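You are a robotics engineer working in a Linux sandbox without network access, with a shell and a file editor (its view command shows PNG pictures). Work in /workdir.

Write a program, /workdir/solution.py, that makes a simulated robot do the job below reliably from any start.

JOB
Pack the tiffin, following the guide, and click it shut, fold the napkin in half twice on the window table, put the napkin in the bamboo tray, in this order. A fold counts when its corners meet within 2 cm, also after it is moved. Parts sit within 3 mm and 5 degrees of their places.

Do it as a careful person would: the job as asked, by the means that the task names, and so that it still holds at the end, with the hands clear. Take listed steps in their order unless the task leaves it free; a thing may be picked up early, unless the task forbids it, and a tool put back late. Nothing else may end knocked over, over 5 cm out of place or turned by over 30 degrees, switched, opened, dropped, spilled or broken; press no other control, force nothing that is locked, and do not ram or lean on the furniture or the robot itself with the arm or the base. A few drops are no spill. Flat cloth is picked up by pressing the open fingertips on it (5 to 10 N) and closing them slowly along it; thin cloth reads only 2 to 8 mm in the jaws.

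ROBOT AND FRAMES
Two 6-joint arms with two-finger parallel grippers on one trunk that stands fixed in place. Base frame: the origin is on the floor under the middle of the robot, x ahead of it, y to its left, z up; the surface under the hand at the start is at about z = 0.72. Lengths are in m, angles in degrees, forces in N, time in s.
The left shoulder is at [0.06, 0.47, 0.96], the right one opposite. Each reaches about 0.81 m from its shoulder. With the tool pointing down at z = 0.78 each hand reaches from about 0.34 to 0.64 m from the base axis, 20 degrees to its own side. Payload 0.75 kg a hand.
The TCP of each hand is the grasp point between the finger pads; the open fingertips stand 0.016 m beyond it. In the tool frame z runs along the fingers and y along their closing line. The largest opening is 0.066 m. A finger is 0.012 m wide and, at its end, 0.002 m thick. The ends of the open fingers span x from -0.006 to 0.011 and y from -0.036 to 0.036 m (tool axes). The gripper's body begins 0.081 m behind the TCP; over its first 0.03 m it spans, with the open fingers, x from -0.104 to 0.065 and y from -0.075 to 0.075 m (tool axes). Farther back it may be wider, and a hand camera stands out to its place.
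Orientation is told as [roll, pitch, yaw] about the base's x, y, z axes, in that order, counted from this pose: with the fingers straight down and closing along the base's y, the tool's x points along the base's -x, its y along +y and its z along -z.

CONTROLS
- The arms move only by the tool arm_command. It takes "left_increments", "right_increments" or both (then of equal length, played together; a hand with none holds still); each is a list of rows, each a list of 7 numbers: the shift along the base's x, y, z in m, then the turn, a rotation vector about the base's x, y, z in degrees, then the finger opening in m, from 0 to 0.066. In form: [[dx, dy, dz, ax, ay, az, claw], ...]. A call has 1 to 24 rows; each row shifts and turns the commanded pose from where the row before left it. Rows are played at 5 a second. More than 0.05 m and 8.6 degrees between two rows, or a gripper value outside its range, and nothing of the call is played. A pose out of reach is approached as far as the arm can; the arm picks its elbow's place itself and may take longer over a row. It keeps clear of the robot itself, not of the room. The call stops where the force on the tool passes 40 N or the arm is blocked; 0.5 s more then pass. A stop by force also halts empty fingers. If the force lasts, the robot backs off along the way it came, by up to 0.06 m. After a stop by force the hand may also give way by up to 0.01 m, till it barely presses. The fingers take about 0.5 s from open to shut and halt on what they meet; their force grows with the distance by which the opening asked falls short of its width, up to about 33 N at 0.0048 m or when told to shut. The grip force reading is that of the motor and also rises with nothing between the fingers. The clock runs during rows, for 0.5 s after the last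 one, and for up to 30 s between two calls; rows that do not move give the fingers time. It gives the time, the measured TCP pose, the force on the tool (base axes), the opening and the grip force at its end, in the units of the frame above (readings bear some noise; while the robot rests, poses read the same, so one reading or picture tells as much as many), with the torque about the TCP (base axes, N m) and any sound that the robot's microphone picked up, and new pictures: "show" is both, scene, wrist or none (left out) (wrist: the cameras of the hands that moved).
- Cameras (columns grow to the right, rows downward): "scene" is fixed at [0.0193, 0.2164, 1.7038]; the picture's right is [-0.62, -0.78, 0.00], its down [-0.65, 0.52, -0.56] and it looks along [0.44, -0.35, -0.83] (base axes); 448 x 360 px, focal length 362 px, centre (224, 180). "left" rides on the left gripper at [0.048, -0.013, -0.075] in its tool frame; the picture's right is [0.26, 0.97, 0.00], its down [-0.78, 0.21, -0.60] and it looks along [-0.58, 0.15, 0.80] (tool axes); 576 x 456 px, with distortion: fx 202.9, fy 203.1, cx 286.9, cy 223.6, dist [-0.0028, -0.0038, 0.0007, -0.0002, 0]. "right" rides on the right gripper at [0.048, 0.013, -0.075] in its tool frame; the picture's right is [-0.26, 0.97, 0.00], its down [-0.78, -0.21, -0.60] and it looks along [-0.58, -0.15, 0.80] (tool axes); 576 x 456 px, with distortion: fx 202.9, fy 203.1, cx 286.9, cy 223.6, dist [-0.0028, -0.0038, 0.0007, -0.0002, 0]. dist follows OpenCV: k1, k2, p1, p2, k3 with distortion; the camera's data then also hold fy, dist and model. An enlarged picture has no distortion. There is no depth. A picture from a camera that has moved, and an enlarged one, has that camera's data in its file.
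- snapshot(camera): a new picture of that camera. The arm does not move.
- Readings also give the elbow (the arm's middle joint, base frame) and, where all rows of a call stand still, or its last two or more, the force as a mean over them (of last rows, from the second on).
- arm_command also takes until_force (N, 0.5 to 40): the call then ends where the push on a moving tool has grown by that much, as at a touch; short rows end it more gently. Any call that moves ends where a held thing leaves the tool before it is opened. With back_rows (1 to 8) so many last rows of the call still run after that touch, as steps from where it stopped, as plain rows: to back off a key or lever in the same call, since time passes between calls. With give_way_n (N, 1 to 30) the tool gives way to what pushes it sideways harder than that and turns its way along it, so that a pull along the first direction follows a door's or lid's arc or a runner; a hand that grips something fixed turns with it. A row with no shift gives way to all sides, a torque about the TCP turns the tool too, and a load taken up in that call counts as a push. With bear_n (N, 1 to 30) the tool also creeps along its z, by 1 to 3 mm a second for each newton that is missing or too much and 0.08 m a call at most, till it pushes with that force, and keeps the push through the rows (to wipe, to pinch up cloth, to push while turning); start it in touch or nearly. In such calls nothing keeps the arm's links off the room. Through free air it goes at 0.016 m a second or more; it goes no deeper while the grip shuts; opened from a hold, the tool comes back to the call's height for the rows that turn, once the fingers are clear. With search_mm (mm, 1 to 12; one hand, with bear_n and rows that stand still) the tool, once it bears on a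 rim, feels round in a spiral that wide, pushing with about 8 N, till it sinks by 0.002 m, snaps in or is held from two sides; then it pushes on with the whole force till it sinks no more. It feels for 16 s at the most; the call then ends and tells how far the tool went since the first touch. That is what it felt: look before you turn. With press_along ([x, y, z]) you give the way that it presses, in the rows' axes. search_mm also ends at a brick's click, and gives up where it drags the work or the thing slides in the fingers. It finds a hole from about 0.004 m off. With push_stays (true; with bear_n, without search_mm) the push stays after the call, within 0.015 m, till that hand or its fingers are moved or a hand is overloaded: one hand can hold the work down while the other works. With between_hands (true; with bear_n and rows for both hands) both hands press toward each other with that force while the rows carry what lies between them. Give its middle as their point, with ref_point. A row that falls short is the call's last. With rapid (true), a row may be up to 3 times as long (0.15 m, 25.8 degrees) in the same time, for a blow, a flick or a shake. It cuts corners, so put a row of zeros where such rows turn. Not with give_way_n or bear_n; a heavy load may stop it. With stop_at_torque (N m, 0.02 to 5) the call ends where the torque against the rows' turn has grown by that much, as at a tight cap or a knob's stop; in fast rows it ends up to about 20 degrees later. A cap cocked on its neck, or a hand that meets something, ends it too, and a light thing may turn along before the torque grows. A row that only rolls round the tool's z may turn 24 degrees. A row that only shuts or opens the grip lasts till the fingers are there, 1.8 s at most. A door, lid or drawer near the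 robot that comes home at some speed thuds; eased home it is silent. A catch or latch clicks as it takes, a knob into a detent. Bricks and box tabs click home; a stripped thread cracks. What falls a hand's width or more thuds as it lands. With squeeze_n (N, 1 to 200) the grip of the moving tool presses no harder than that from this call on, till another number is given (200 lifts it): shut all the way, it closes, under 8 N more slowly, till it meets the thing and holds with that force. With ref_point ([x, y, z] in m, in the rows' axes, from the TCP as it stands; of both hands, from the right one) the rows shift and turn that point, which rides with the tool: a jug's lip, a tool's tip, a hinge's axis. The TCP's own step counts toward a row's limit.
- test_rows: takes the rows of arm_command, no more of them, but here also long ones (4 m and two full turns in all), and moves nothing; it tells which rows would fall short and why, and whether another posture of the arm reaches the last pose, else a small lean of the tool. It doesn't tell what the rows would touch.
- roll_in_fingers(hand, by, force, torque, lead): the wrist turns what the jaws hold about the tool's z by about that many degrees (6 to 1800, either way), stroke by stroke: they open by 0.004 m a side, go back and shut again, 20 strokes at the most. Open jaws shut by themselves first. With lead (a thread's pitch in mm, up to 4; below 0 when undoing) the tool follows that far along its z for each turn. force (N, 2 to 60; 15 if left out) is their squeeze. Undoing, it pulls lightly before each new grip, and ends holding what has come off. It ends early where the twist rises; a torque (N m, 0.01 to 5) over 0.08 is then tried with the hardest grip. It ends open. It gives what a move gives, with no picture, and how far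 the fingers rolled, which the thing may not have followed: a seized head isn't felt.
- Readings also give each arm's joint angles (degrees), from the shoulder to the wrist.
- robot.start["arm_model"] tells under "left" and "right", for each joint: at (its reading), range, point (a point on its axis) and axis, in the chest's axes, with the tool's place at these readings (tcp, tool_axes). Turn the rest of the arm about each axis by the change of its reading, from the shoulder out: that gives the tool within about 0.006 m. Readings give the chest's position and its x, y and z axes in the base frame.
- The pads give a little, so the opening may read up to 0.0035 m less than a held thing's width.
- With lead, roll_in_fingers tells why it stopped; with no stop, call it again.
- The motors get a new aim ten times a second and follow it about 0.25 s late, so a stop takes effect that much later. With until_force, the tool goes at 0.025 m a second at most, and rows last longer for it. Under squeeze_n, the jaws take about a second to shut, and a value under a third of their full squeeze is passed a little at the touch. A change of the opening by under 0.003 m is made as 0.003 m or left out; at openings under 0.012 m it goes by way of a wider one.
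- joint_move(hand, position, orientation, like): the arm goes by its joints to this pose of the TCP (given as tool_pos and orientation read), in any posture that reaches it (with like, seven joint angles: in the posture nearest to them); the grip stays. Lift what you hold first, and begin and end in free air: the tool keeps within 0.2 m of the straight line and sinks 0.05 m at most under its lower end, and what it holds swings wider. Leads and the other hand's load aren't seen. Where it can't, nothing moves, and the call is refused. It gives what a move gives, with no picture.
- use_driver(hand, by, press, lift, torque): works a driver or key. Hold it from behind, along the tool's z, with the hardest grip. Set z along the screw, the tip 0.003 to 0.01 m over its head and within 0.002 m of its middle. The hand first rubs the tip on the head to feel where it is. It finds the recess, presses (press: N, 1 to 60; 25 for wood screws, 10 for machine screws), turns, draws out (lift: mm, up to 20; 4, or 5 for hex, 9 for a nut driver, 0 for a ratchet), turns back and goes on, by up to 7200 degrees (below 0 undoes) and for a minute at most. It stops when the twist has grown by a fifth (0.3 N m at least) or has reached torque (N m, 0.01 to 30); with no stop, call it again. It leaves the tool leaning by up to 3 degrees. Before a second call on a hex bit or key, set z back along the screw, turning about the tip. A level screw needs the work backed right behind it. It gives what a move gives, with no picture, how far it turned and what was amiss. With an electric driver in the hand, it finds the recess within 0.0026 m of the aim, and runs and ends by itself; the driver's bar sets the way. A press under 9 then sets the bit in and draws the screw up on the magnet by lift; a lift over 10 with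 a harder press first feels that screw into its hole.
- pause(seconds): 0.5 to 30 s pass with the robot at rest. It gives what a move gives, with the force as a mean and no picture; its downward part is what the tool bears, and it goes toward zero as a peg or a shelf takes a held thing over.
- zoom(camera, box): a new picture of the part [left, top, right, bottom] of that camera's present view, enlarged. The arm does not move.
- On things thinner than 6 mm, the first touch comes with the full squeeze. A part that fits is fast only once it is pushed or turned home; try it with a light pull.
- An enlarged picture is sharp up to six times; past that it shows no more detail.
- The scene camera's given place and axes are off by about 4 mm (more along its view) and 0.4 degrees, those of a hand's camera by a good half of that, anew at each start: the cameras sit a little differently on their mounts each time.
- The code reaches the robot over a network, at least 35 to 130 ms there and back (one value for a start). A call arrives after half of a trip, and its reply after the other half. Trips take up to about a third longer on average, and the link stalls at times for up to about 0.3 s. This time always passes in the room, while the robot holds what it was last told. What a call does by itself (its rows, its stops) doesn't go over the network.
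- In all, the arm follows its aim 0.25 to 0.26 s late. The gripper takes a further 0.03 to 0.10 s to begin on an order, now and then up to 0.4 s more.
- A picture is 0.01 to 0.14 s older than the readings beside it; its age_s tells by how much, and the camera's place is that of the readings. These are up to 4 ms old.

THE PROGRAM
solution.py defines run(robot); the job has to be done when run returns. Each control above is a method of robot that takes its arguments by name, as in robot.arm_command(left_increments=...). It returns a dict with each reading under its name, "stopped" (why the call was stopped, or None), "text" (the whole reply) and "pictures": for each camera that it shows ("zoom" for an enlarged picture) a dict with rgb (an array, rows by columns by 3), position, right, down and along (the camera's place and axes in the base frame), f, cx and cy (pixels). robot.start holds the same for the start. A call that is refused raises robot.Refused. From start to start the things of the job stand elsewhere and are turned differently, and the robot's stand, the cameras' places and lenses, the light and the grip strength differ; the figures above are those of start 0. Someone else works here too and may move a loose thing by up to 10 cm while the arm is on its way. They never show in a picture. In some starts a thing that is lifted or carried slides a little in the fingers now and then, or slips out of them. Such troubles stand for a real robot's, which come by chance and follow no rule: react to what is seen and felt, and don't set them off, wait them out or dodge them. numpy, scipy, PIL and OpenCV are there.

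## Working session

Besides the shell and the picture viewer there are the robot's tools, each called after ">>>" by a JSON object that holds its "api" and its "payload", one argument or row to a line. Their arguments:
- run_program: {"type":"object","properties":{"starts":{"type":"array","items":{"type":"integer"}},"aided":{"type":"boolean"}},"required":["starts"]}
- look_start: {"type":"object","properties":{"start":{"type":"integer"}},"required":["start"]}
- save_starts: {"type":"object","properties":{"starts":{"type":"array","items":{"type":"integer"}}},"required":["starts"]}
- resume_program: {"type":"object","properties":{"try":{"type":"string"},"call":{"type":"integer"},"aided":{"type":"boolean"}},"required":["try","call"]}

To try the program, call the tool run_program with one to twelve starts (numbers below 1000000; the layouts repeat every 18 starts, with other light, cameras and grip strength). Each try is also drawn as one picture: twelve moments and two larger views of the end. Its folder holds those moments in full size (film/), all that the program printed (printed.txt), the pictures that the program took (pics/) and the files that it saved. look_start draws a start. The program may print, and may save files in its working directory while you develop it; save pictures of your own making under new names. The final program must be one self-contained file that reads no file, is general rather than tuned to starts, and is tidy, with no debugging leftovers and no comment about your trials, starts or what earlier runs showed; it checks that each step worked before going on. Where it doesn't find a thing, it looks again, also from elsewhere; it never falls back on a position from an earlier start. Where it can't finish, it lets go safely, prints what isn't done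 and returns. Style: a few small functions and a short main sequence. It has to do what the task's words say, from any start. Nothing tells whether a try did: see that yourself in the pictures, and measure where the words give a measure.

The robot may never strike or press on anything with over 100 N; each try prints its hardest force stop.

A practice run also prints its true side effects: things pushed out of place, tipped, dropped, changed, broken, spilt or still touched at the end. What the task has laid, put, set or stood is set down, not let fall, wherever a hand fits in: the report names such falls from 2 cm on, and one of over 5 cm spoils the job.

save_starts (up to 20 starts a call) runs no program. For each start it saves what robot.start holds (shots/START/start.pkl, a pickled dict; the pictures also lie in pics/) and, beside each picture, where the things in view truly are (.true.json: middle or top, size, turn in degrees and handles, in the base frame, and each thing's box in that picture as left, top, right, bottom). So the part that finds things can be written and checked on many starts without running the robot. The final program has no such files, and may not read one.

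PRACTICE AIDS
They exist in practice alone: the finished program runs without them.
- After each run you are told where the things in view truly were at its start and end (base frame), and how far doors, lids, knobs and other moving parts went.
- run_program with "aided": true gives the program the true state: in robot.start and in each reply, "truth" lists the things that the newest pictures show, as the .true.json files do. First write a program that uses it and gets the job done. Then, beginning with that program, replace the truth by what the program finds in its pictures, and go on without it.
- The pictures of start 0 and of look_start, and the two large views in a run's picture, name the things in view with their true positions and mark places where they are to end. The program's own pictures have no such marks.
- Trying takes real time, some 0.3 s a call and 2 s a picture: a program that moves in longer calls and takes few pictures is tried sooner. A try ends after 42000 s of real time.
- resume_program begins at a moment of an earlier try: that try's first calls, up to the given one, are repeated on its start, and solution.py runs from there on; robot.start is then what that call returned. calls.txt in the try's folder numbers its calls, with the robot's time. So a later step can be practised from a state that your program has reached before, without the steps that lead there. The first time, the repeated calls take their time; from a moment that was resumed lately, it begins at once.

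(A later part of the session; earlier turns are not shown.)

```bash
cd /workdir && cat src/10_head.py src/20_arm.py && cat src/90_main.py && cat t_common.py t_h.py t55.py
```

```text
"""Pack the tiffin, fold the napkin twice and lay it in the bamboo tray."""
import re
from collections import namedtuple
from contextlib import suppress
from itertools import product

import cv2
import numpy as np
from scipy.ndimage import map_coordinates
from scipy.optimize import least_squares
from scipy.spatial import cKDTree
from scipy.spatial.transform import Rotation

TABLE_Z, BOARD_Z, TRAY_FLOOR = 0.720, 0.729, 0.733
BOARD_HALF = np.array([0.165, 0.300])
OPEN = 0.066
TIP = np.array([0.004, 0.0, 0.016])            # the fingertips' middle, in tool axes
UP = np.array([0.0, 0.0, 1.0])
DOWN_POSE = np.diag([-1.0, 1.0, -1.0])


class Trouble(Exception):
    """A step that cannot be finished."""


class Mishap(Trouble):
    """Something went wrong, and the step may be tried again."""


# ---------------------------------------------------------------- geometry

def turn(vector):
    return Rotation.from_rotvec(vector).as_matrix()


def turn_between(a, b):
    """The rotation vector, in base axes, that takes orientation a to b."""
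    return Rotation.from_matrix(b @ a.T).as_rotvec()


def heading(angle):
    return np.array([np.cos(angle), np.sin(angle), 0.0])


def bearing(vector):
    return np.arctan2(vector[1], vector[0])


def wrap(angle, period=2 * np.pi):
    return (angle + period / 2) % period - period / 2


def unit(v):
    return v / np.linalg.norm(v, axis=-1, keepdims=True)


def limited(vector, most):
    return vector * most / max(most, np.linalg.norm(vector))


def at(point, z):
    return np.array([point[0], point[1], z])


def gap(a, b):
    """The distance between two points on the plan."""
    return float(np.hypot(a[0] - b[0], a[1] - b[1]))


def leaning(lean, toward):
    """The turn that swings a hand's fingertips by an angle toward a bearing."""
    return turn(lean * np.cross(heading(toward), UP))


def hand_pose(yaw, lean=0.0, toward=0.0):
    """Fingers down, turned by yaw, and then leant."""
    return leaning(lean, toward) @ turn(yaw * UP) @ DOWN_POSE


def tip_pose(tip, rot):
    """The pose of the TCP that puts the fingertips at tip."""
    return tip - rot @ TIP, rot

# ---------------------------------------------------------------- arms

class Arm:
    """One arm. Poses are true ones: the readings corrected by the calibrated joint offsets."""
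    JOINTS = [0, 1, 3, 4, 5, 6]
    FRICTION = np.radians([0.27, 0.60, 0.42, 0.12, 0.18, 0.22])   # command lead that starts a joint

    def __init__(self, robot, side):
        self.robot, self.side = robot, side
        model, chest = robot.start["arm_model"][side], np.array(robot.start["chest position"])
        self.zero = np.radians(model["at"])[self.JOINTS]
        self.limits = np.radians(model["range"])[self.JOINTS]
        self.points = np.array(model["point"])[self.JOINTS] + chest
        self.axes = unit(np.array(model["axis"])[self.JOINTS])
        self.tcp = np.array(model["tcp"]) + chest
        self.tool = Rotation.from_matrix(np.transpose(model["tool_axes"])).as_matrix()
        self.shoulder = self.points[1]
        self.offsets, self.mount, self.lead = np.zeros(6), np.zeros(6), np.zeros(6)
        self.opening = OPEN
        self.read(robot.start)

    def forward(self, q):
        """Tool position, orientation and Jacobian at joint angles q."""
        rot, shift, axes, points = np.eye(3), np.zeros(3), [], []
        for axis, point, step in zip(self.axes, self.points, turn(self.axes * (q - self.zero)[:, None])):
            axes.append(rot @ axis)
            points.append(rot @ point + shift)
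            shift, rot = rot @ (point - step @ point) + shift, rot @ step
        pos = rot @ self.tcp + shift
        return pos, rot @ self.tool, np.hstack([np.cross(axes, pos - points), axes]).T

    def inverse(self, pos, rot, q):
        for _ in range(30):
            p, r, jac = self.forward(q)
            error = np.r_[pos - p, turn_between(r, rot)]
            if np.abs(error).max() < 2e-5:
                return q
            step = np.linalg.solve(jac.T @ jac + 1e-5 * np.eye(6), jac.T @ error)
            q = q + step / max(1.0, np.abs(step).max() / 0.4)
        return None

    def read(self, reply):
        self.reply = reply
        rot = Rotation.from_euler("xyz", reply[f"{self.side}_orientation"], degrees=True).as_matrix()
        q = np.radians(reply[f"{self.side}_joint angles"])[self.JOINTS]
        pos, model_rot, jac = self.forward(q)
        error = np.r_[reply[f"{self.side}_tool_pos"] - pos, turn_between(model_rot, rot @ DOWN_POSE)]
        weight = np.array([1, 1, 1, 0.1, 0.1, 0.1])
        self.q = q + np.linalg.lstsq(np.vstack([jac * weight[:, None], 0.1 * np.eye(6)]),
                                     np.r_[error * weight, np.zeros(6)], rcond=None)[0]
        self.width, self.squeeze = reply[f"{self.side}_width"], reply[f"{self.side}_grip_force"]
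        self.force = np.array(reply[f"{self.side}_ft_force"])

    @property
    def pos(self):
        return self.forward(self.q + self.offsets)[0]

    @property
    def rot(self):
        return self.forward(self.q + self.offsets)[1]

    @property
    def tip(self):
        """The middle between the fingertips."""
        return self.pos + self.rot @ TIP

    def trace(self, poses, q=None):
        """Joint readings along a list of poses, or None if the arm cannot follow them."""
        path = [(self.q if q is None else q) + self.offsets]
        for pos, rot in poses:
            path.append(self.inverse(pos, rot, path[-1]))
            if path[-1] is None or (np.abs(path[-1] - self.offsets - self.limits.T) < 0.005).any():
                return None
        return np.array(path[1:]) - self.offsets

    def line(self, pos, rot, step=0.03):
        """Poses on the straight way from here to a pose; the wrist rolls the way that its range allows."""
        p, r = self.pos, self.rot
        goal = self.posture(pos, rot)
        roll = 0.0 if goal is None else (goal - self.q - self.offsets)[5] * (self.axes[5] @ self.tool[:, 2])
        spin = turn_between(r @ turn(roll * UP), rot)
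        angle = np.linalg.norm(spin + roll * r[:, 2]) if abs(roll) < 0.3 else np.linalg.norm(spin) + abs(roll)
        count = int(max(np.linalg.norm(pos - p) / step, angle / np.radians(7))) + 1
        return [(p + (pos - p) * k, turn(spin * k) @ r @ turn(roll * k * UP)) for k in np.arange(1, count + 1) / count]

    def posture(self, pos, rot, margin=0.03):
        """The joint angles, elbow up and wrist bent, that reach a pose with this much to spare; or None."""
        q = np.array([0.0, 0.3, 1.5, 0.0, 1.2, 0.0])
        q[0] = self.axes[0, 2] * bearing(pos - 0.2 * rot[:, 2] - self.shoulder)
        _, near, jac = self.forward(q)
        q[5] = turn_between(near, rot) @ jac[3:, 5]
        q = self.inverse(pos, rot, q)
        if q is None:
            return None
        q[5] = wrap(q[5])
        inside = (np.abs(q - self.offsets - self.limits.mean(1)) < np.ptp(self.limits, axis=1) / 2 - margin).all()
        return q if inside and q[4] > 0.15 else None

    def reaching(self, tip, rot, toward=None):
        """The pose with the fingertips at tip, leant from rot toward a bearing no more than the reach asks."""
        toward = bearing(tip - self.shoulder) if toward is None else toward
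        for lean in np.arange(0, 1.0, 0.04):
            pose = tip_pose(tip, leaning(lean, toward) @ rot)
            q = self.posture(*pose, margin=0.1)
            if q is not None and q[2] > 0.7:
                return pose
        return tip_pose(tip, rot)

    def rows(self, path):
        """Increments along a joint path, each joint led by its friction; and the last aim."""
        last, rows = self.q, []
        pos, rot, _ = self.forward(last + self.lead)
        for q in path:
            self.lead = np.clip(self.lead + 8 * (q - last), -self.FRICTION, self.FRICTION)
            p, r, _ = self.forward(q + self.lead)
            shift, spin = limited(p - pos, 0.049), limited(turn_between(rot, r), 0.148)
            rows.append([*shift, *np.degrees(spin), self.opening])
            last, pos, rot = q, pos + shift, turn(spin) @ rot
        return rows, last + self.lead

    def follow(self, poses, **options):
        return follow({self: poses}, **options)

    def move(self, pos, rot=None, step=0.03, within=None, **options):
        """Go straight to a pose; with `within`, correct until the TCP is that near."""
        rot = self.rot if rot is None else rot
        self.follow(self.line(pos, rot, step), **options)
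        for _ in range(6 if within else 0):
            if np.linalg.norm(self.pos - pos) < within:
                break
            self.follow(self.line(pos, rot, step))
        return self.reply

    def grip(self, opening, rows=1, **options):
        """Take the fingers to an opening in so many rows."""
        start, self.opening = min(self.width, OPEN), opening
        return play({self: [[0] * 6 + [w] for w in np.linspace(start, opening, rows + 1)[1:]]}, **options)


def play(rows, **options):
    """Play the rows of one arm, or of both at once; "short" tells after which row an arm fell short."""
    arms = list(rows)
    for first in range(0, len(rows[arms[0]]), 24):
        increments = {f"{arm.side}_increments": rows[arm][first:first + 24] for arm in arms}
        reply = arms[0].robot.arm_command(**increments, **options)
        short = re.search(r"out of reach.*?row (\d+)", reply["text"])
        reply["short"] = short and first + int(short[1])
        if reply["stopped"] or short:
            break
    for arm in arms:
        arm.read(reply)
    return reply


def follow(poses, **options):
    """Take one arm, or both in step, through closely spaced poses."""
    plans = {}
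    for arm, way in poses.items():
        path = arm.trace(way)
        if path is None:
            raise Mishap(f"the {arm.side} arm cannot reach {np.round(way[-1][0], 3)}")
        plans[arm] = arm.rows(path)
    reply = play({arm: rows for arm, (rows, _) in plans.items()}, **options)
    for arm, (_, aim) in plans.items():
        arm.lead = np.clip(aim - arm.q, -1.3 * arm.FRICTION, 1.3 * arm.FRICTION) * (not reply["stopped"] and not reply["short"])
    if reply["stopped"]:
        raise Mishap(reply["stopped"])
    if reply["short"] and len(poses) > 1 and any(np.linalg.norm(arm.pos - way[reply["short"] - 1][0]) > 0.015 for arm, way in poses.items()):
        raise Mishap("the hands cannot keep in step")
    if reply["short"] and reply["short"] < len(way):
        return follow({arm: way[reply["short"]:] for arm, way in poses.items()}, **options)
    return reply


def sweep(ways, step=0.02):
    """Take one arm, or both in step, through poses that may lie far apart."""
    last, poses = [(arm.pos, arm.rot) for arm in ways], {arm: [] for arm in ways}
    for goals in zip(*ways.values()):
        legs = [(pos, rot, goal[0] - pos, turn_between(rot, goal[1])) for (pos, rot), goal in zip(last, goals)]
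        count = 1 + int(max(max(np.linalg.norm(shift) / step, np.linalg.norm(spin) / 0.11) for *_, shift, spin in legs))
        for arm, (pos, rot, shift, spin) in zip(ways, legs):
            poses[arm] += [(pos + shift * k, turn(spin * k) @ rot) for k in np.arange(1, count + 1) / count]
        last = goals
    return follow(poses)


def settle(goals, within=0.002):
    """Bring one hand, or both, to rest at poses."""
    for _ in range(5):
        sweep({arm: [goal] for arm, goal in goals.items()})
        if all(np.linalg.norm(arm.pos - pos) < within for arm, (pos, _) in goals.items()):
            break


# ---------------------------------------------------------------- the job

def run(robot):
    left, right = Arm(robot, "left"), Arm(robot, "right")
    undone = ["pack the tiffin", "fold the napkin twice", "put the napkin in the tray"]
    try:
        park(left)
        bench, views = take_stock(right)
        pack_tiffin(bench)
        undone.pop(0)
        calibrate_both(left, bench, views)
        box = fold_napkin(left, right, bench.board[0] - TABLE_EDGE)
        undone.pop(0)
        stow_napkin(left, bench, box)
        undone.pop(0)
    except (Trouble, robot.Refused) as trouble:
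        print(f"Not done: {'; '.join(undone)} ({trouble})")
    for arm in (left, right):
        retire(arm)

import pickle, os
np.set_printoptions(suppress=True,precision=3,linewidth=200)
NAME={'laddoo sweet':'laddoo','roti roll':'roti','red tiffin tin':'red tin','green tiffin tin':'green tin','yellow rice tin':'yellow tin','tiffin lid':'lid','bamboo tray':'tray'}
D=np.radians
class Dev:
    def __init__(s,robot,state=None):
        s.robot=robot; s.T=[]; s.log=[]; s.last=''
        if hasattr(robot,'arm_command'):
            inner=robot.arm_command
            def logged(**o):
                r=inner(**o); odd=[l for l in r['text'].split('\n') if l.strip() and not l.startswith(('left_','right_','chest','t:','heard: snap','left joints allow','right joints allow','stops so far'))]
                if odd and odd[0][:25]!=s.last: print('  !! t=%.1f'%r['t'],[l[:110] for l in odd])
                s.last=odd[0][:25] if odd else s.last
                return r
            robot.arm_command=logged
        if state:
            st=pickle.load(open(state,'rb')); now=robot.start; robot.start=dict(now,arm_model=st['model']); s.T=st['T']; s.board=st['board']
        s.R,s.L=Arm(robot,'right'),Arm(robot,'left'); s.note(robot.start)
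        if state: s.R.offsets,s.R.mount=st['R']; s.L.offsets,s.L.mount=st['L']; s.R.opening=st.get('opening',OPEN)
    def note(s,r):
        new=r.get('truth',[]); s.T=[o for o in s.T if o['name'] not in [n['name'] for n in new]]+new
    def look(s,arm=None,tag=''):
        arm=arm or s.R; r=s.robot.snapshot(camera=arm.side); s.note(r); s.log.append(dict(tag=tag,side=arm.side,q=arm.q.copy(),width=arm.width,pic=r['pictures'][arm.side],truth=r.get('truth'))); return View(r['pictures'][arm.side],arm)
    def scene(s,P=None,half=0.1):
        if P is None: r=s.robot.snapshot(camera='scene')
        else:
            s.sv=v=View(s.robot.snapshot(camera='scene')['pictures']['scene']) if not hasattr(s,'sv') else s.sv; u=v.project(np.array(P)); h=half*v.f/np.linalg.norm(v.pos-P)
            r=s.robot.zoom(camera='scene',box=[max(0,u[0]-h*1.25),max(0,u[1]-h),min(448,u[0]+h*1.25),min(360,u[1]+h)])
        s.note(r); return r
    def true(s,name): return [o for o in s.T if name in (NAME.get(o['name']),o['name']) and o['name']!='tray']
    def show(s,name): print('   truth',name,[(o['centre'],o.get('yaw'),o.get('tilt')) for o in s.true(name)])
    def thing(s,o):
        tb=s.true('blue board')[0]; k=NAME[o['name']]
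        p=on_board(s.board,(at(o['centre'],0)-at(tb['centre'],0))@turn(D(tb['yaw']+90)*UP)); p[2]=o['foot_top_z'][0]+SHAPES[k].height
        return Thing(k,p,D(o['yaw']+90))
    def calib(s):
        R=s.R; b=find_board(View(s.robot.start['pictures']['scene'])); V=[]
        for dx,dy,z,yaw,lean,w in [(0.02,0.17,0.98,0,-15,.066),(0.02,-0.12,0.98,0,-15,.04),(-0.03,-0.12,0.92,-70,0,.066),(-0.03,-0.02,0.92,-100,0,.04),(-0.05,0.05,0.92,80,0,.066),(0.02,0.2,0.9,20,0,.04)]:
            R.opening=w; R.move(at(b[:2]+[dx,dy],z),hand_pose(D(yaw),D(lean),D(yaw))); V.append(s.look(tag='survey'))
        s.board,n,e=calibrate(V,b); s.V=V; print('calib',n,round(e,2))
    def st(s,tag='',arm=None):
        A=arm or s.R; r=A.reply; print(tag,'pos',(A.pos*1e3).round(1),'tilt',np.degrees(A.rot[:2,2]).round(1),'F',A.force,'w',A.width,'gf',r[A.side+'_grip_force'],r['stopped'],[l for l in r['text'].split('\n') if not l.startswith(('left','right','chest','t:'))])
    def save(s):
        pickle.dump(dict(model=s.robot.start['arm_model'],T=s.T,board=s.board if hasattr(s,'board') else None,R=(s.R.offsets,s.R.mount),L=(s.L.offsets,s.L.mount),log=s.log,opening=s.R.opening),open('state.pkl','wb'))
def corners(d):
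    return np.array(d.true('napkin')[0]['own_corners'])
def nap(d,tag=''):
    if not d.true('napkin'): return
    o=d.true('napkin')[0]; print('   nap',tag,(np.array(o['own_corners'])*1e3).round().astype(int).tolist(),o['top_z'],o['lies_open'])
def calibL(d):
    L,R=d.L,d.R; V=list(d.V)
    for x,y,z,yaw in [(0.36,0.0,0.9,-90),(0.36,0.04,0.92,40)]:
        R.move(*R.reaching(np.array([x,y,z]),hand_pose(D(yaw)))); V.append(d.look(R,tag='right'))
    R.move(np.array([.3,-.42,.95]),hand_pose(0))
    for x,y,z,yaw,lean,w in [(0.36,0.02,0.96,-90,0,.066),(0.45,0.06,0.9,-120,0,.04),(0.33,-0.06,0.92,-50,15,.066),(0.33,0.08,0.95,0,0,.04),(0.38,0.12,0.86,70,0,.066)]:
        L.opening=w; L.move(np.array([x,y,z]),hand_pose(D(yaw),D(lean),D(yaw))); V.append(d.look(L,tag='left'))
    d.board,n,e=calibrate(V,d.board); print('calibL',n,round(e,2))
def mine(d,p):
    tb=d.true('blue board')[0]; p=np.array(p,float)
    return on_board(d.board,(p-at(tb['centre'],0))@turn(D(tb['yaw']+90)*UP))

def P(x,y,z): return np.array([x,y,z],float)
X,Y=P(1,0,0),P(0,1,0)
def shot(d,tag,pic=True):
    if pic: d.scene(P(.38,-.05,.75),.25)
    nap(d,tag); print('     L',(d.L.tip*1e3).round(),d.L.width,'R',(d.R.tip*1e3).round(),d.R.width,d.L.reply['stopped'] or d.R.reply['stopped'] or '')
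def hook(d):
    def look(arm):
        v=d.look(arm); nap(d); return v
    globals()['look']=look
DRY=bool(os.environ.get('DRY'))
def hooks(d):
    L,R=d.L,d.R; d.ims=[]; d.stage=1; m=lambda v:str((np.array(v)*1e3).round().astype(int).tolist()).replace(' ',''); p=lambda *a:print(*a,end=' ')
    def add(im,tag):
        im=cv2.resize(im[...,::-1].clip(0,255).astype(np.uint8),(280,224)); cv2.putText(im,tag,(3,14),0,.5,(255,0,0),2); d.ims.append(im); n=(len(d.ims)+4)//5
        cv2.imwrite('m.png',np.vstack([np.hstack((d.ims+[d.ims[0]*0]*5)[5*i:5*i+5]) for i in range(n)]))
    def cam(A,tag): add(d.look(A,tag).rgb[20:360,75:500],tag)
    def pic(tag,h=.12): add(d.scene(at(corners(d).mean(0),.74),h)['pictures']['zoom']['rgb'],tag)
    def mx(): c=corners(d); return round(1e3*max(np.linalg.norm(u-q) for u in c for q in c))
    def pairs(way):
        c=corners(d); B=np.array([heading(way),heading(way+np.pi/2)]); i=np.argsort(c@heading(way)); a,b=sorted(i[:2]),sorted(i[2:]); d.order=(a,b)
        return m([B@(c[a[1]]-c[a[0]]),B@(c[b[1]]-c[b[0]])])
    def four(way):
        c=corners(d); B=np.array([heading(way),heading(way+np.pi/2),UP]); a,b=getattr(d,'order',([0,3],[1,2])); return m((c[a+b]-c[b].mean(0))@B.T)
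    def dbg(tag,*a):
        if DRY:
            if tag in('face','back','far','set','up','folded','mishap'): print(tag,*['%s %s q%s l%d'%(A.side[0],m(A.tip),np.degrees(A.q).round().astype(int),np.degrees(np.arccos(-A.rot[2,2]))) for A in (L,R)],a if tag=='mishap' else '')
            return
        if tag=='survey': return p('box',m(a[0].middle[:2]),m(a[0].sides),round(np.degrees(a[0].angle)))
        if tag=='hover': return np.linalg.norm(list(a[0].values()))>.008 and p('hov',m([v[:2] for v in a[0].values()]))
        if tag=='pressed': return p(''.join('%s%+.0f'%(A.side[0],v*1e3) for A,v in a[0].items()))
        if tag=='shut': return p('w',*['%.1f'%(A.width*1e3) for A in a[0]])
        if tag=='level': return p('~'+''.join('%s%+.1f/%+.1f'%(A.side[0],np.degrees(v),np.degrees(A.rot[2,1]-v)) for A,v in zip(*a)))
        if tag=='pinched':
            for A in (L,R):
                view=d.look(A,tag); x,y=(wrap(stripes(view,A.tip+s*.04*a[0],a[0],.021)-s*(.04+.016),CHECKS) for s in(-1,1)); p('<%s%+.0f,%.0f>'%(A.side[0],(x+y)/2*1e3,(.032+y-x)*1e3))
            return
        if tag=='hang': d.look(L); c=corners(d); return p('hang',m([c[1,2]-c[2,2],c[0,2]-c[3,2]]))
        if tag=='table': return p('table',m(a[0][1]),'%.1f %.0f'%(np.degrees(a[1]),a[2]))
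        if tag=='slid': return p('slid',m(a[0][:2]),pairs(D(-87)))
        if tag=='face': cam(L,tag); return p('face %.1f'%(L.width*1e3),pairs(D(-87)))
        if tag=='back': return p('back %.0f'%np.degrees(a[1]),pairs(a[1]))
        if tag=='end': return p('end',m(a[0]))
        if tag=='far': return p('Rw %.1f'%(R.width*1e3),'far',m(a[0][:2]))
        if tag=='set': cam(L,tag); return p('set',four(a[1]))
        if tag=='up': return cam(L,tag)
        if tag=='folded': d.look(L); pic(tag); return print('\n  F2',four(a[1]),'MAX',mx(),'t=%.0f'%L.reply['t'])
        if tag=='mishap': pic(tag,.2); return print('MISHAP',a[0])
        if tag=='left':
            d.look(R if d.stage==3 else L)
            if d.stage==1: pic('fold1',.18); print('\n  F1',pairs(a[0]+np.pi/2))
            if d.stage==2: p('turned',mx())
            if d.stage==3: cam(R,'tray'); print('TRAY MAX',mx(),m((corners(d).mean(0)-d.true('bamboo tray')[0]['centre'])),'t=%.0f'%R.reply['t'])
            d.stage+=1
    def look(arm): return d.look(arm)
    globals().update(DEBUG=dbg,look=look)
    if DRY:
        y=float(os.environ.get('YAW',0)); bx=lambda p,s,a:Box(p,np.array(s),a,turn(a*UP).T[:2]); d.boxes=[bx(P(*eval(os.environ.get('AT','.4,.07')),.72),(.26,.26),y),bx(P(.417,.01,.72),(.13,.26),FIRST_WAY+y/3),bx(P(.40,.045,.72),(.13,.13),SECOND_WAY+np.pi/2),bx(START_OF_WAY,(.13,.13),np.pi)]
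        class Fake:
            def __init__(s,*a): pass
            def box(s,n): return d.boxes.pop(0)
            def recentre(s,b): return b.middle
        def srv(arm,guess,near=0,inner=survey):
            b=d.boxes[0]; print('survey',m(guess),m(b.middle),round(np.degrees(near))); return inner(arm,b.middle,near)
        globals().update(survey=srv,Cloth=Fake,stripes=lambda *a:0,hem=lambda *a:0,table_edge=lambda arm:(arm.move(*arm.reaching(P(.38,.28,.9),hand_pose(0))),(P(.45,float(os.environ.get('Y',.3)),TABLE_Z),0))[1])
def run(robot):
    d=Dev(robot); L,R=d.L,d.R; hooks(d)
    try:
        park(L)
        if DRY: park(R); near=float(os.environ.get('NEAR',.21)); bench=Bench(R,P(near+.22,-.47,0)); bench.things=[Thing('tray',P(*eval(os.environ.get('TRAY','.36,-.28')),.749),0)]; globals().update(inspect=lambda b,t:look_down(b,t.pos,.8))
        else:
            bench,views=take_stock(R); calibrate_both(L,bench,views); d.board=bench.board; near=bench.board[0]-TABLE_EDGE; print('near %.3f'%near,end=' ')
        stow_napkin(L,bench,fold_napkin(L,R,near))
        for A in (L,R): retire(A)
    except Trouble as e: print('TROUBLE',e)
    finally: d.save()
```

```bash
cd /workdir && cat vw.py cm.py; python3 cm.py 115_start1 | tr '\n' ' ' | head -c 2500
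```

```text
"""vw.py RUN:idx,idx ... -> v/a.png (idx into the log of looks; cm.py lists them)"""
import pickle,cv2,numpy as np,sys,os
ims=[]; W=int(os.environ.get('W',350))
for a in sys.argv[1:]:
    run,idx=a.split(':'); st=pickle.load(open(f'runs/{run}/state.pkl','rb'))
    for i in idx.split(','):
        e=st['log'][int(i)]; im=cv2.resize(np.ascontiguousarray(e['pic']['rgb'][...,::-1]),(W,W*456//576),interpolation=cv2.INTER_AREA); cv2.putText(im,f"{run[-7:]} {i}{e['side'][0]} {e['tag']}",(3,14),0,.5,(255,0,0),2); ims.append(im)
n=1400//W; cv2.imwrite('v/a.png',np.vstack([np.hstack((ims+[ims[0]*0]*n)[n*i:n*i+n]) for i in range((len(ims)+n-1)//n)]))
import sys,pickle
for r in sys.argv[1:]:
    calls=[l.split() for l in open(f'runs/{r}/calls.txt') if l[0].isdigit()]; log=pickle.load(open(f'runs/{r}/state.pkl','rb'))['log']
    snaps=[int(c[0]) for c in calls if c[-1]=='snapshot']; z=[int(c[0]) for c in calls if c[-1]=='zoom']
    if len(snaps)>len(log): snaps.remove(z[0]-1)
    print(r,' '.join('%d%s%s'%(n,l['side'][0],l['tag']) for n,l in zip(snaps[-len(log):],log) if l['tag'] not in('survey',)))
115_start1 4r 6r 8r 10r 13r 15r 17r 19r 23l 25l 27l 29l 31l 35l 37l 41l 42r 57l 58r 70l 72lpinched 73rpinched 81l 86l 93l 95l 97l 99l 122l 137l 144lface 173r 205l 207l 209l 211l 233l 248l 256lface 289r 322l 324l 326l 328l 345l 361l 371lface 403r 437l 439l 441l 443l 463l 479l 489lface 522r 556l 558l 560l 562l 582l 592lface 627r 663l 665l 667l 669l 688l 698lface 730r 762l 764l 766l 768l 789l 799lface 827r 862l 864l 
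```

```bash
cd /workdir && cat src/30_view.py src/55_survey.py; cat t54.py | head -60
```

```text
# ---------------------------------------------------------------- pictures

# One finger in tool axes, y counted outward from the jaw's face: its outline, and the
# three straight edges that the hand camera sees against the room.
FINGER_PARTS = ([(0.009, 0, 0.016), (-0.001, 0, 0.016), (0.009, 0.002, 0.016),
                 (-0.023, 0.004, -0.055), (0.019, 0.003, -0.036), (0.019, 0.021, -0.036)],
                [(0.026, 0.003, -0.041), (0.026, 0.028, -0.041), (-0.021, 0.004, -0.05), (0.026, 0.006, -0.06),
                 (0.026, 0.028, -0.06), (-0.018, 0.005, -0.078), (0.018, 0.028, -0.074)])
FINGER_EDGES = np.array([[(-0.0011, -0.0006, 0.0144), (-0.0209, 0.0045, -0.0447)],
                         [(0.0087, -0.0003, 0.0153), (-0.0005, -0.0007, 0.0144)],
                         [(0.0083, 0.0018, 0.0155), (0.0170, 0.0168, -0.0247)]])


def finger_points(points, side, width):
    return (np.asarray(points) + [0, width / 2, 0]) * [1, side, 1]


class View:
    """A picture without distortion, and the true place of its camera."""

    def __init__(self, picture, arm=None):
        self.f, self.middle = picture["f"], np.array([picture["cx"], picture["cy"]]) - 0.5
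        rgb = np.asarray(picture["rgb"], np.float32)
        if picture.get("dist") is not None:
            lens = [np.array([[self.f, 0, self.middle[0]], [0, fy, self.middle[1]], [0, 0, 1]])
                    for fy in (picture.get("fy", self.f), self.f)]
            rgb = cv2.undistort(rgb, lens[0], np.array(picture["dist"], float), None, lens[1])
        self.rgb = cv2.GaussianBlur(rgb, (0, 0), 0.7)
        self.pos = np.array(picture["position"], float)
        self.rot = Rotation.from_matrix(np.transpose([picture[k] for k in ("right", "down", "along")])).as_matrix()
        self.free = np.zeros(rgb.shape[:2], np.float32)
        self.free[3:-3, 3:-3] = 1
        self.layers = np.dstack([self.tints(), 0.5 * self.warmth(), 0.25 * np.log(self.light() + 20)])
        self.arm = arm
        if arm:
            self.q, self.width = arm.q, arm.width
            pos, rot, _ = arm.forward(self.q)
            self.seat = (self.pos - pos) @ rot, rot.T @ self.rot
            self.place(arm.offsets, arm.mount)
            for side in (-1, 1):
                for part in FINGER_PARTS:
                    self.hide(self.from_tool(finger_points(part, side, self.width)), self.f / 50)

    def place(self, offsets, mount):
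        self.tcp, self.tool, _ = self.arm.forward(self.q + offsets)
        self.pos = self.tcp + self.tool @ (self.seat[0] + mount[:3])
        self.rot = self.tool @ turn(mount[3:]) @ self.seat[1]

    def from_tool(self, points):
        return self.tcp + points @ self.tool.T

    def project(self, points):
        local = (points - self.pos) @ self.rot
        return self.f * local[..., :2] / np.maximum(local[..., 2:], 1e-3) + self.middle

    def ground(self, pixels, z):
        """Where the rays of these pixels meet the level z."""
        flat = (np.asarray(pixels) - self.middle) / self.f
        rays = np.concatenate([flat, np.ones_like(flat[..., :1])], -1) @ self.rot.T
        return self.pos + rays * (z - self.pos[2]) / np.minimum(rays[..., 2:], -1e-3)

    def hide(self, points, margin=0):
        """Mark what lies behind the hull of these points as not seen."""
        hull = cv2.convexHull(np.int32(np.clip(self.project(points), -3000, 3000)))
        cv2.fillConvexPoly(self.free, hull, 0)
        cv2.polylines(self.free, [hull], True, 0, 1 + int(2 * margin))

    def light(self):
        return self.rgb.mean(2)

    def warmth(self):
        """From about -0.3 (the board) over 0 (steel) and 0.4 (wood) to 0.7 (a laddoo)."""
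        return (self.rgb[..., 0] - self.rgb[..., 2]) / (self.rgb[..., 0] + self.rgb[..., 2] + 10)

    def tints(self):
        """Red against blue and green against both, in units of the light around."""
        red, green, blue = np.moveaxis(self.rgb, 2, 0)
        around = cv2.blur(self.light(), (31, 31)) + 30
        return np.dstack([(red - blue) / around, (2 * green - red - blue) / around])


def look(arm):
    """A new view from a hand's camera."""
    return View(arm.robot.snapshot(camera=arm.side)["pictures"][arm.side], arm)


def overview(robot, centre, half):
    """An enlarged view from the scene camera of what lies this near to a point."""
    scene = View(robot.start["pictures"]["scene"])
    pixels = scene.project(centre + half * np.array([heading(a) for a in np.arange(8) * np.pi / 4]))
    size = scene.rgb.shape[1::-1]
    box = [*np.clip(pixels.min(0), 0, size), *np.clip(pixels.max(0), 0, size)]
    return View(robot.zoom(camera="scene", box=[float(side) for side in box])["pictures"]["zoom"])


def sample(image, pixels):
    """An image's values at pixels of any shape; zero outside it."""
    if image.ndim == 3:
        return np.stack([sample(image[..., k], pixels) for k in range(image.shape[2])], -1)
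    return map_coordinates(image, [pixels[..., 1], pixels[..., 0]], order=1)


def normals(pixels, inside):
    """Unit normals of a convex outline in a picture, pointing away from a pixel inside."""
    along = np.gradient(pixels, axis=0)
    across = unit(along[:, ::-1] * [1, -1] + 1e-9)
    return across * np.sign(((pixels - inside) * across).sum(1, keepdims=True))


def find_edges(image, pixels, outward, reach, least):
    """The steepest step within reach of each pixel along its normal, and whether it is clear.

    A grey image has to rise outward. In a view's layers any change counts, but growing light less.
    """
    steps = np.arange(-reach - 1.5, reach + 1.6, 0.5)
    profile = sample(image, pixels[:, None] + outward[:, None] * steps[:, None])
    rise = profile[:, 4:] - profile[:, :-4]
    if rise.ndim == 3:
        rise[..., -1] = np.minimum(rise[..., -1], 0.4 * rise[..., -1])
        rise = np.linalg.norm(rise, axis=2)
    best, rows = rise[:, 1:-1].argmax(1) + 1, np.arange(len(pixels))
    before, peak, after = rise[rows, best - 1], rise[rows, best], rise[rows, best + 1]
    shift = steps[best + 2] + 0.25 * (after - before) / np.maximum(2 * peak - before - after, 1e-6)
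    clear = (peak > least) & (peak >= np.maximum(before, after))
    return pixels + outward * np.where(clear, shift, 0)[:, None], clear


def finger_marks(view, reach):
    """Points on the fingers' edges in tool axes, the pixels that show them, and their normals."""
    points, found, across, light = [], [], [], view.light()
    for side in (-1, 1):
        inside = view.project(view.from_tool(finger_points((0.002, 0.003, -0.005), side, view.width)))
        for (a, b), count in zip(FINGER_EDGES, (10, 4, 10)):
            edge = finger_points(a + (b - a) * np.linspace(0.2, 0.8, count)[:, None], side, view.width)
            pixels = view.project(view.from_tool(edge))
            outward = normals(pixels, inside)
            pixels, clear = find_edges(np.sqrt(light), pixels, outward, reach, 1.0)
            points.append(edge[clear]), found.append(pixels[clear]), across.append(outward[clear])
    return np.vstack(points), np.vstack(found), np.vstack(across)


# Per view: its place from the board's middle, its height, the hand's turn and lean in degrees, the opening.
BOARD_VIEWS = [(0.02, 0.17, 0.98, 0, -15, 0.066), (0.02, -0.12, 0.98, 0, -15, 0.04), (-0.03, -0.12, 0.93, -70, 0, 0.066),
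               (-0.03, -0.02, 0.93, -100, 0, 0.04), (-0.05, 0.05, 0.93, 80, 0, 0.066), (0.02, 0.2, 0.92, 20, 0, 0.04)]
MORE_VIEWS = [(0.08, 0.3, 0.94, 30, 10, 0.066), (0.0, 0.3, 0.94, -40, 0, 0.066), (0.1, 0.05, 0.94, 0, 0, 0.066),
              (-0.08, 0.05, 0.94, 0, 0, 0.066), (0.03, -0.25, 0.94, -20, 0, 0.066)]


def survey_board(arm, board, places=BOARD_VIEWS):
    views = []
    for x, y, z, yaw, lean, arm.opening in places:
        rot = hand_pose(*np.radians([yaw, lean, yaw]))
        arm.move(*arm.reaching(at(board[:2] + [x, y], z) + rot @ TIP, rot))
        views.append(look(arm))
    return views


def take_stock(arm):
    """Find the board, calibrate the arm on it, and find all things there; give also the views."""
    board = find_board(View(arm.robot.snapshot(camera="scene")["pictures"]["scene"]))
    views = survey_board(arm, board)
    bench = Bench(arm, calibrate(views, board)[0])
    for places in ([], MORE_VIEWS):
        more, bench.things = survey_board(arm, bench.board, places), []
        for kind, shape in SHAPES.items():
            bench.things += bench.search(kind, views + more, bench.board[:2] + [0.02, 0.05], (0.29, 0.45), bench.things)[:shape.count]
        missing = [kind for kind, shape in SHAPES.items() if len(bench.all(kind)) < shape.count]
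        if not missing:
            return bench, views
    raise Trouble(f"not all is to be found: {', '.join(missing)}")


def park(arm):
    """Take a hand up and out of the other's way."""
    side, arm.opening = np.sign(arm.shoulder[1]), OPEN
    if arm.tip[2] < 0.92:
        arm.move(*arm.reaching(at(arm.tip, 0.93), arm.rot))
    arm.move(*arm.reaching(np.array([0.31, 0.33 * side, 0.95]), hand_pose(0.5 * side)))


def retire(arm):
    """Let go of anything still held just over the table, and park."""
    try:
        if arm.opening < 0.005 and 0.0005 < arm.width:
            arm.robot.arm_command(**{f"{arm.side}_increments": [[0, 0, -0.02, 0, 0, 0, 0]] * 16}, until_force=12)
            arm.read(arm.robot.pause(seconds=0.5))
            arm.grip(min(arm.width + 0.015, OPEN), 3)
            lift_off([arm], 0.016)
        park(arm)
    except (Trouble, arm.robot.Refused) as trouble:
        print(f"The {arm.side} hand is not parked ({trouble})")


# Per view: its place, the hand's turn and lean in degrees, the opening.
TABLE_VIEWS = {"right": [(0.36, 0.0, 0.9, -90, 0, 0.066), (0.36, 0.04, 0.92, 40, 0, 0.066)],
               "left": [(0.36, 0.02, 0.96, -90, 0, 0.066), (0.45, 0.06, 0.9, -120, 0, 0.04), (0.33, -0.06, 0.92, -50, 15, 0.066),
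                        (0.33, 0.08, 0.95, 0, 0, 0.04), (0.38, 0.12, 0.86, 70, 0, 0.066)]}


def calibrate_both(left, bench, views):
    """Calibrate the arms together, on the board and on the napkin's checks."""
    for arm in (bench.arm, left):
        views = views + survey_board(arm, np.zeros(3), TABLE_VIEWS[arm.side])
        park(arm)
    bench.board = calibrate(views, bench.board)[0]
VAR=eval(open('/workdir/var.txt').read())
WIPE,BACKL,BACKR,WIDE,TILT,BEAR=0,.012,.012,.05,.06,4
def run(robot):
    k=int(open('/workdir/k.txt').read()); DRY or open('/workdir/k.txt','w').write(str(k+1)); V=VAR[int(os.environ.get('K',k))%len(VAR)]; print(V,end=' '); globals().update(V)
    d=Dev(robot,'/workdir/data/s108_28.pkl'); L,R=d.L,d.R; napkin_hooks(d); d.stage=2; hook(d); globals().update(DEBUG=lambda *a:None)
    m=lambda x:str((np.array(x)*1e3).round().astype(int).tolist()).replace(' ',''); ims=[]
    a=D(-59.9); u3,v3=-heading(a),heading(a+np.pi/2); B=np.array([-u3,v3,UP])
    if DRY: R.move(*R.reaching(P(.38,0,.94),hand_pose(.5))); L.move(*L.reaching(P(.467,.029,.733),hand_pose(a+np.pi/2,.3,a-np.pi/2),a)); R.move(*R.reaching(P(.36,-.01,.736),hand_pose(a+np.pi/2,.45,a+np.pi/2)))
    def cs(): return np.array([mine(d,c) for c in corners(d)])
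    def see(tag,cams='l',half=.1):
        if DRY: return print(tag,*['%s %s q%s l%d'%(A.side[0],m(A.tip),np.degrees(A.q).round().astype(int),np.degrees(np.arccos(-A.rot[2,2]))) for A in (L,R)])
        for c in cams:
            im=d.scene(P(.42,.04,.73),half)['pictures']['zoom']['rgb'] if c=='s' else d.look(R if c=='r' else L,tag).rgb[20:360,75:500]
            if c=='x': continue
            im=cv2.resize(im[...,::-1].clip(0,255).astype(np.uint8),(280,224)); cv2.putText(im,tag+' '+c,(3,14),0,.5,(255,0,0),2); ims.append(im)
        ims and cv2.imwrite('m.png',np.vstack([np.hstack((ims+[ims[0]*0]*5)[5*i:5*i+5]) for i in range((len(ims)+4)//5)]))
        c=cs(); t=c[[1,2]].mean(0); print(tag,'t',m(t),'c0',m(B@(c[0]-t)),'c3',m(B@(c[3]-t)),'c21',m(B@(c[2]-c[1])),'L',m(B@(L.tip-t)),'R',m(B@(R.tip-t)),'MAX %d'%(1e3*max(np.linalg.norm(a-b) for a in c for b in c)))
    try:
        base={L:L.tip,R:R.tip}; L.opening=R.opening=.012; play({A:[[0]*6+[.012]]*2 for A in (L,R)})
        sweep({A:[A.reaching(A.tip-w*u3+z*UP,A.rot,a) for w,z in ((WIPE,0),(WIPE+.008,.03),(WIPE+.008,.05))] for A in (L,R)},.01); see('up','lrs')
        R.move(*R.reaching(R.tip+.08*UP-.06*v3,R.rot))
        L.opening=.012; pose=L.reaching(at(base[L]+(BACKL+.006)*u3,TABLE_Z),hand_pose(a+np.pi/2,TILT,a),a); print('lean',np.degrees(np.arccos(-pose[1][2,2])))
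        def smooth(A,pose):
            for h in (.04,.02): settle({A:(pose[0]+h*UP,pose[1])},h/10)
            play({A:[[0]*6+[.012]]*9},**dict(PRESS,bear_n=BEAR)); see('pin',A.side[0])
            play({A:[[*-.003*u3,0,0,0,w] for w in np.arange(.018,WIDE,.006)]},**dict(PRESS,bear_n=BEAR)); A.opening=WIDE; see('swept',A.side[0])
            lift_off([A],.016); A.move(*A.reaching(A.tip+.04*UP,A.rot)); see('off',A.side[0])
        smooth(L,pose); park(L); L.opening=OPEN; R.opening=.012
        pose=R.reaching(at(base[R]+(BACKR+.006)*u3+.006*v3,TABLE_Z),leaning(TILT,a)@hand_pose(a+np.pi/2,.2,a+np.pi/2),a+np.pi/2); smooth(R,pose); park(R); see('end','s')
    except Trouble as e: print('TROUBLE',e)
    finally: d.save()
```

```bash
cd /workdir && cat > vc.py <<'E'
"""vc.py RUN:call,call ... -> v/a.png (by call number)"""
import pickle,cv2,numpy as np,sys,os
ims=[]; W=int(os.environ.get('W',460))
def bycall(r):
    calls=[l.split() for l in open(f'runs/{r}/calls.txt') if l[0].isdigit()]; log=pickle.load(open(f'runs/{r}/state.pkl','rb'))['log']
    snaps=[int(c[0]) for c in calls if c[-1]=='snapshot']; z=[int(c[0]) for c in calls if c[-1]=='zoom']
    if len(snaps)>len(log) and z and z[0]-1 in snaps: snaps.remove(z[0]-1)
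    return dict(zip(snaps[-len(log):],log))
if __name__=='__main__':
  for a in sys.argv[1:]:
    run,idx=a.split(':'); L=bycall(run)
    for i in idx.split(','):
        e=L[int(i)]; im=cv2.resize(np.ascontiguousarray(e['pic']['rgb'][...,::-1]),(W,W*456//576),interpolation=cv2.INTER_AREA); cv2.putText(im,f"{run[-7:]} {i}{e['side'][0]} {e['tag']}",(3,14),0,.5,(255,0,0),2); ims.append(im)
  n=1400//W; cv2.imwrite('v/a.png',np.vstack([np.hstack((ims+[ims[0]*0]*n)[n*i:n*i+n]) for i in range((len(ims)+n-1)//n)]))
E
python3 vc.py 115_start1:173 115_start5:141 115_start11:163
```

```text
(no output)
```

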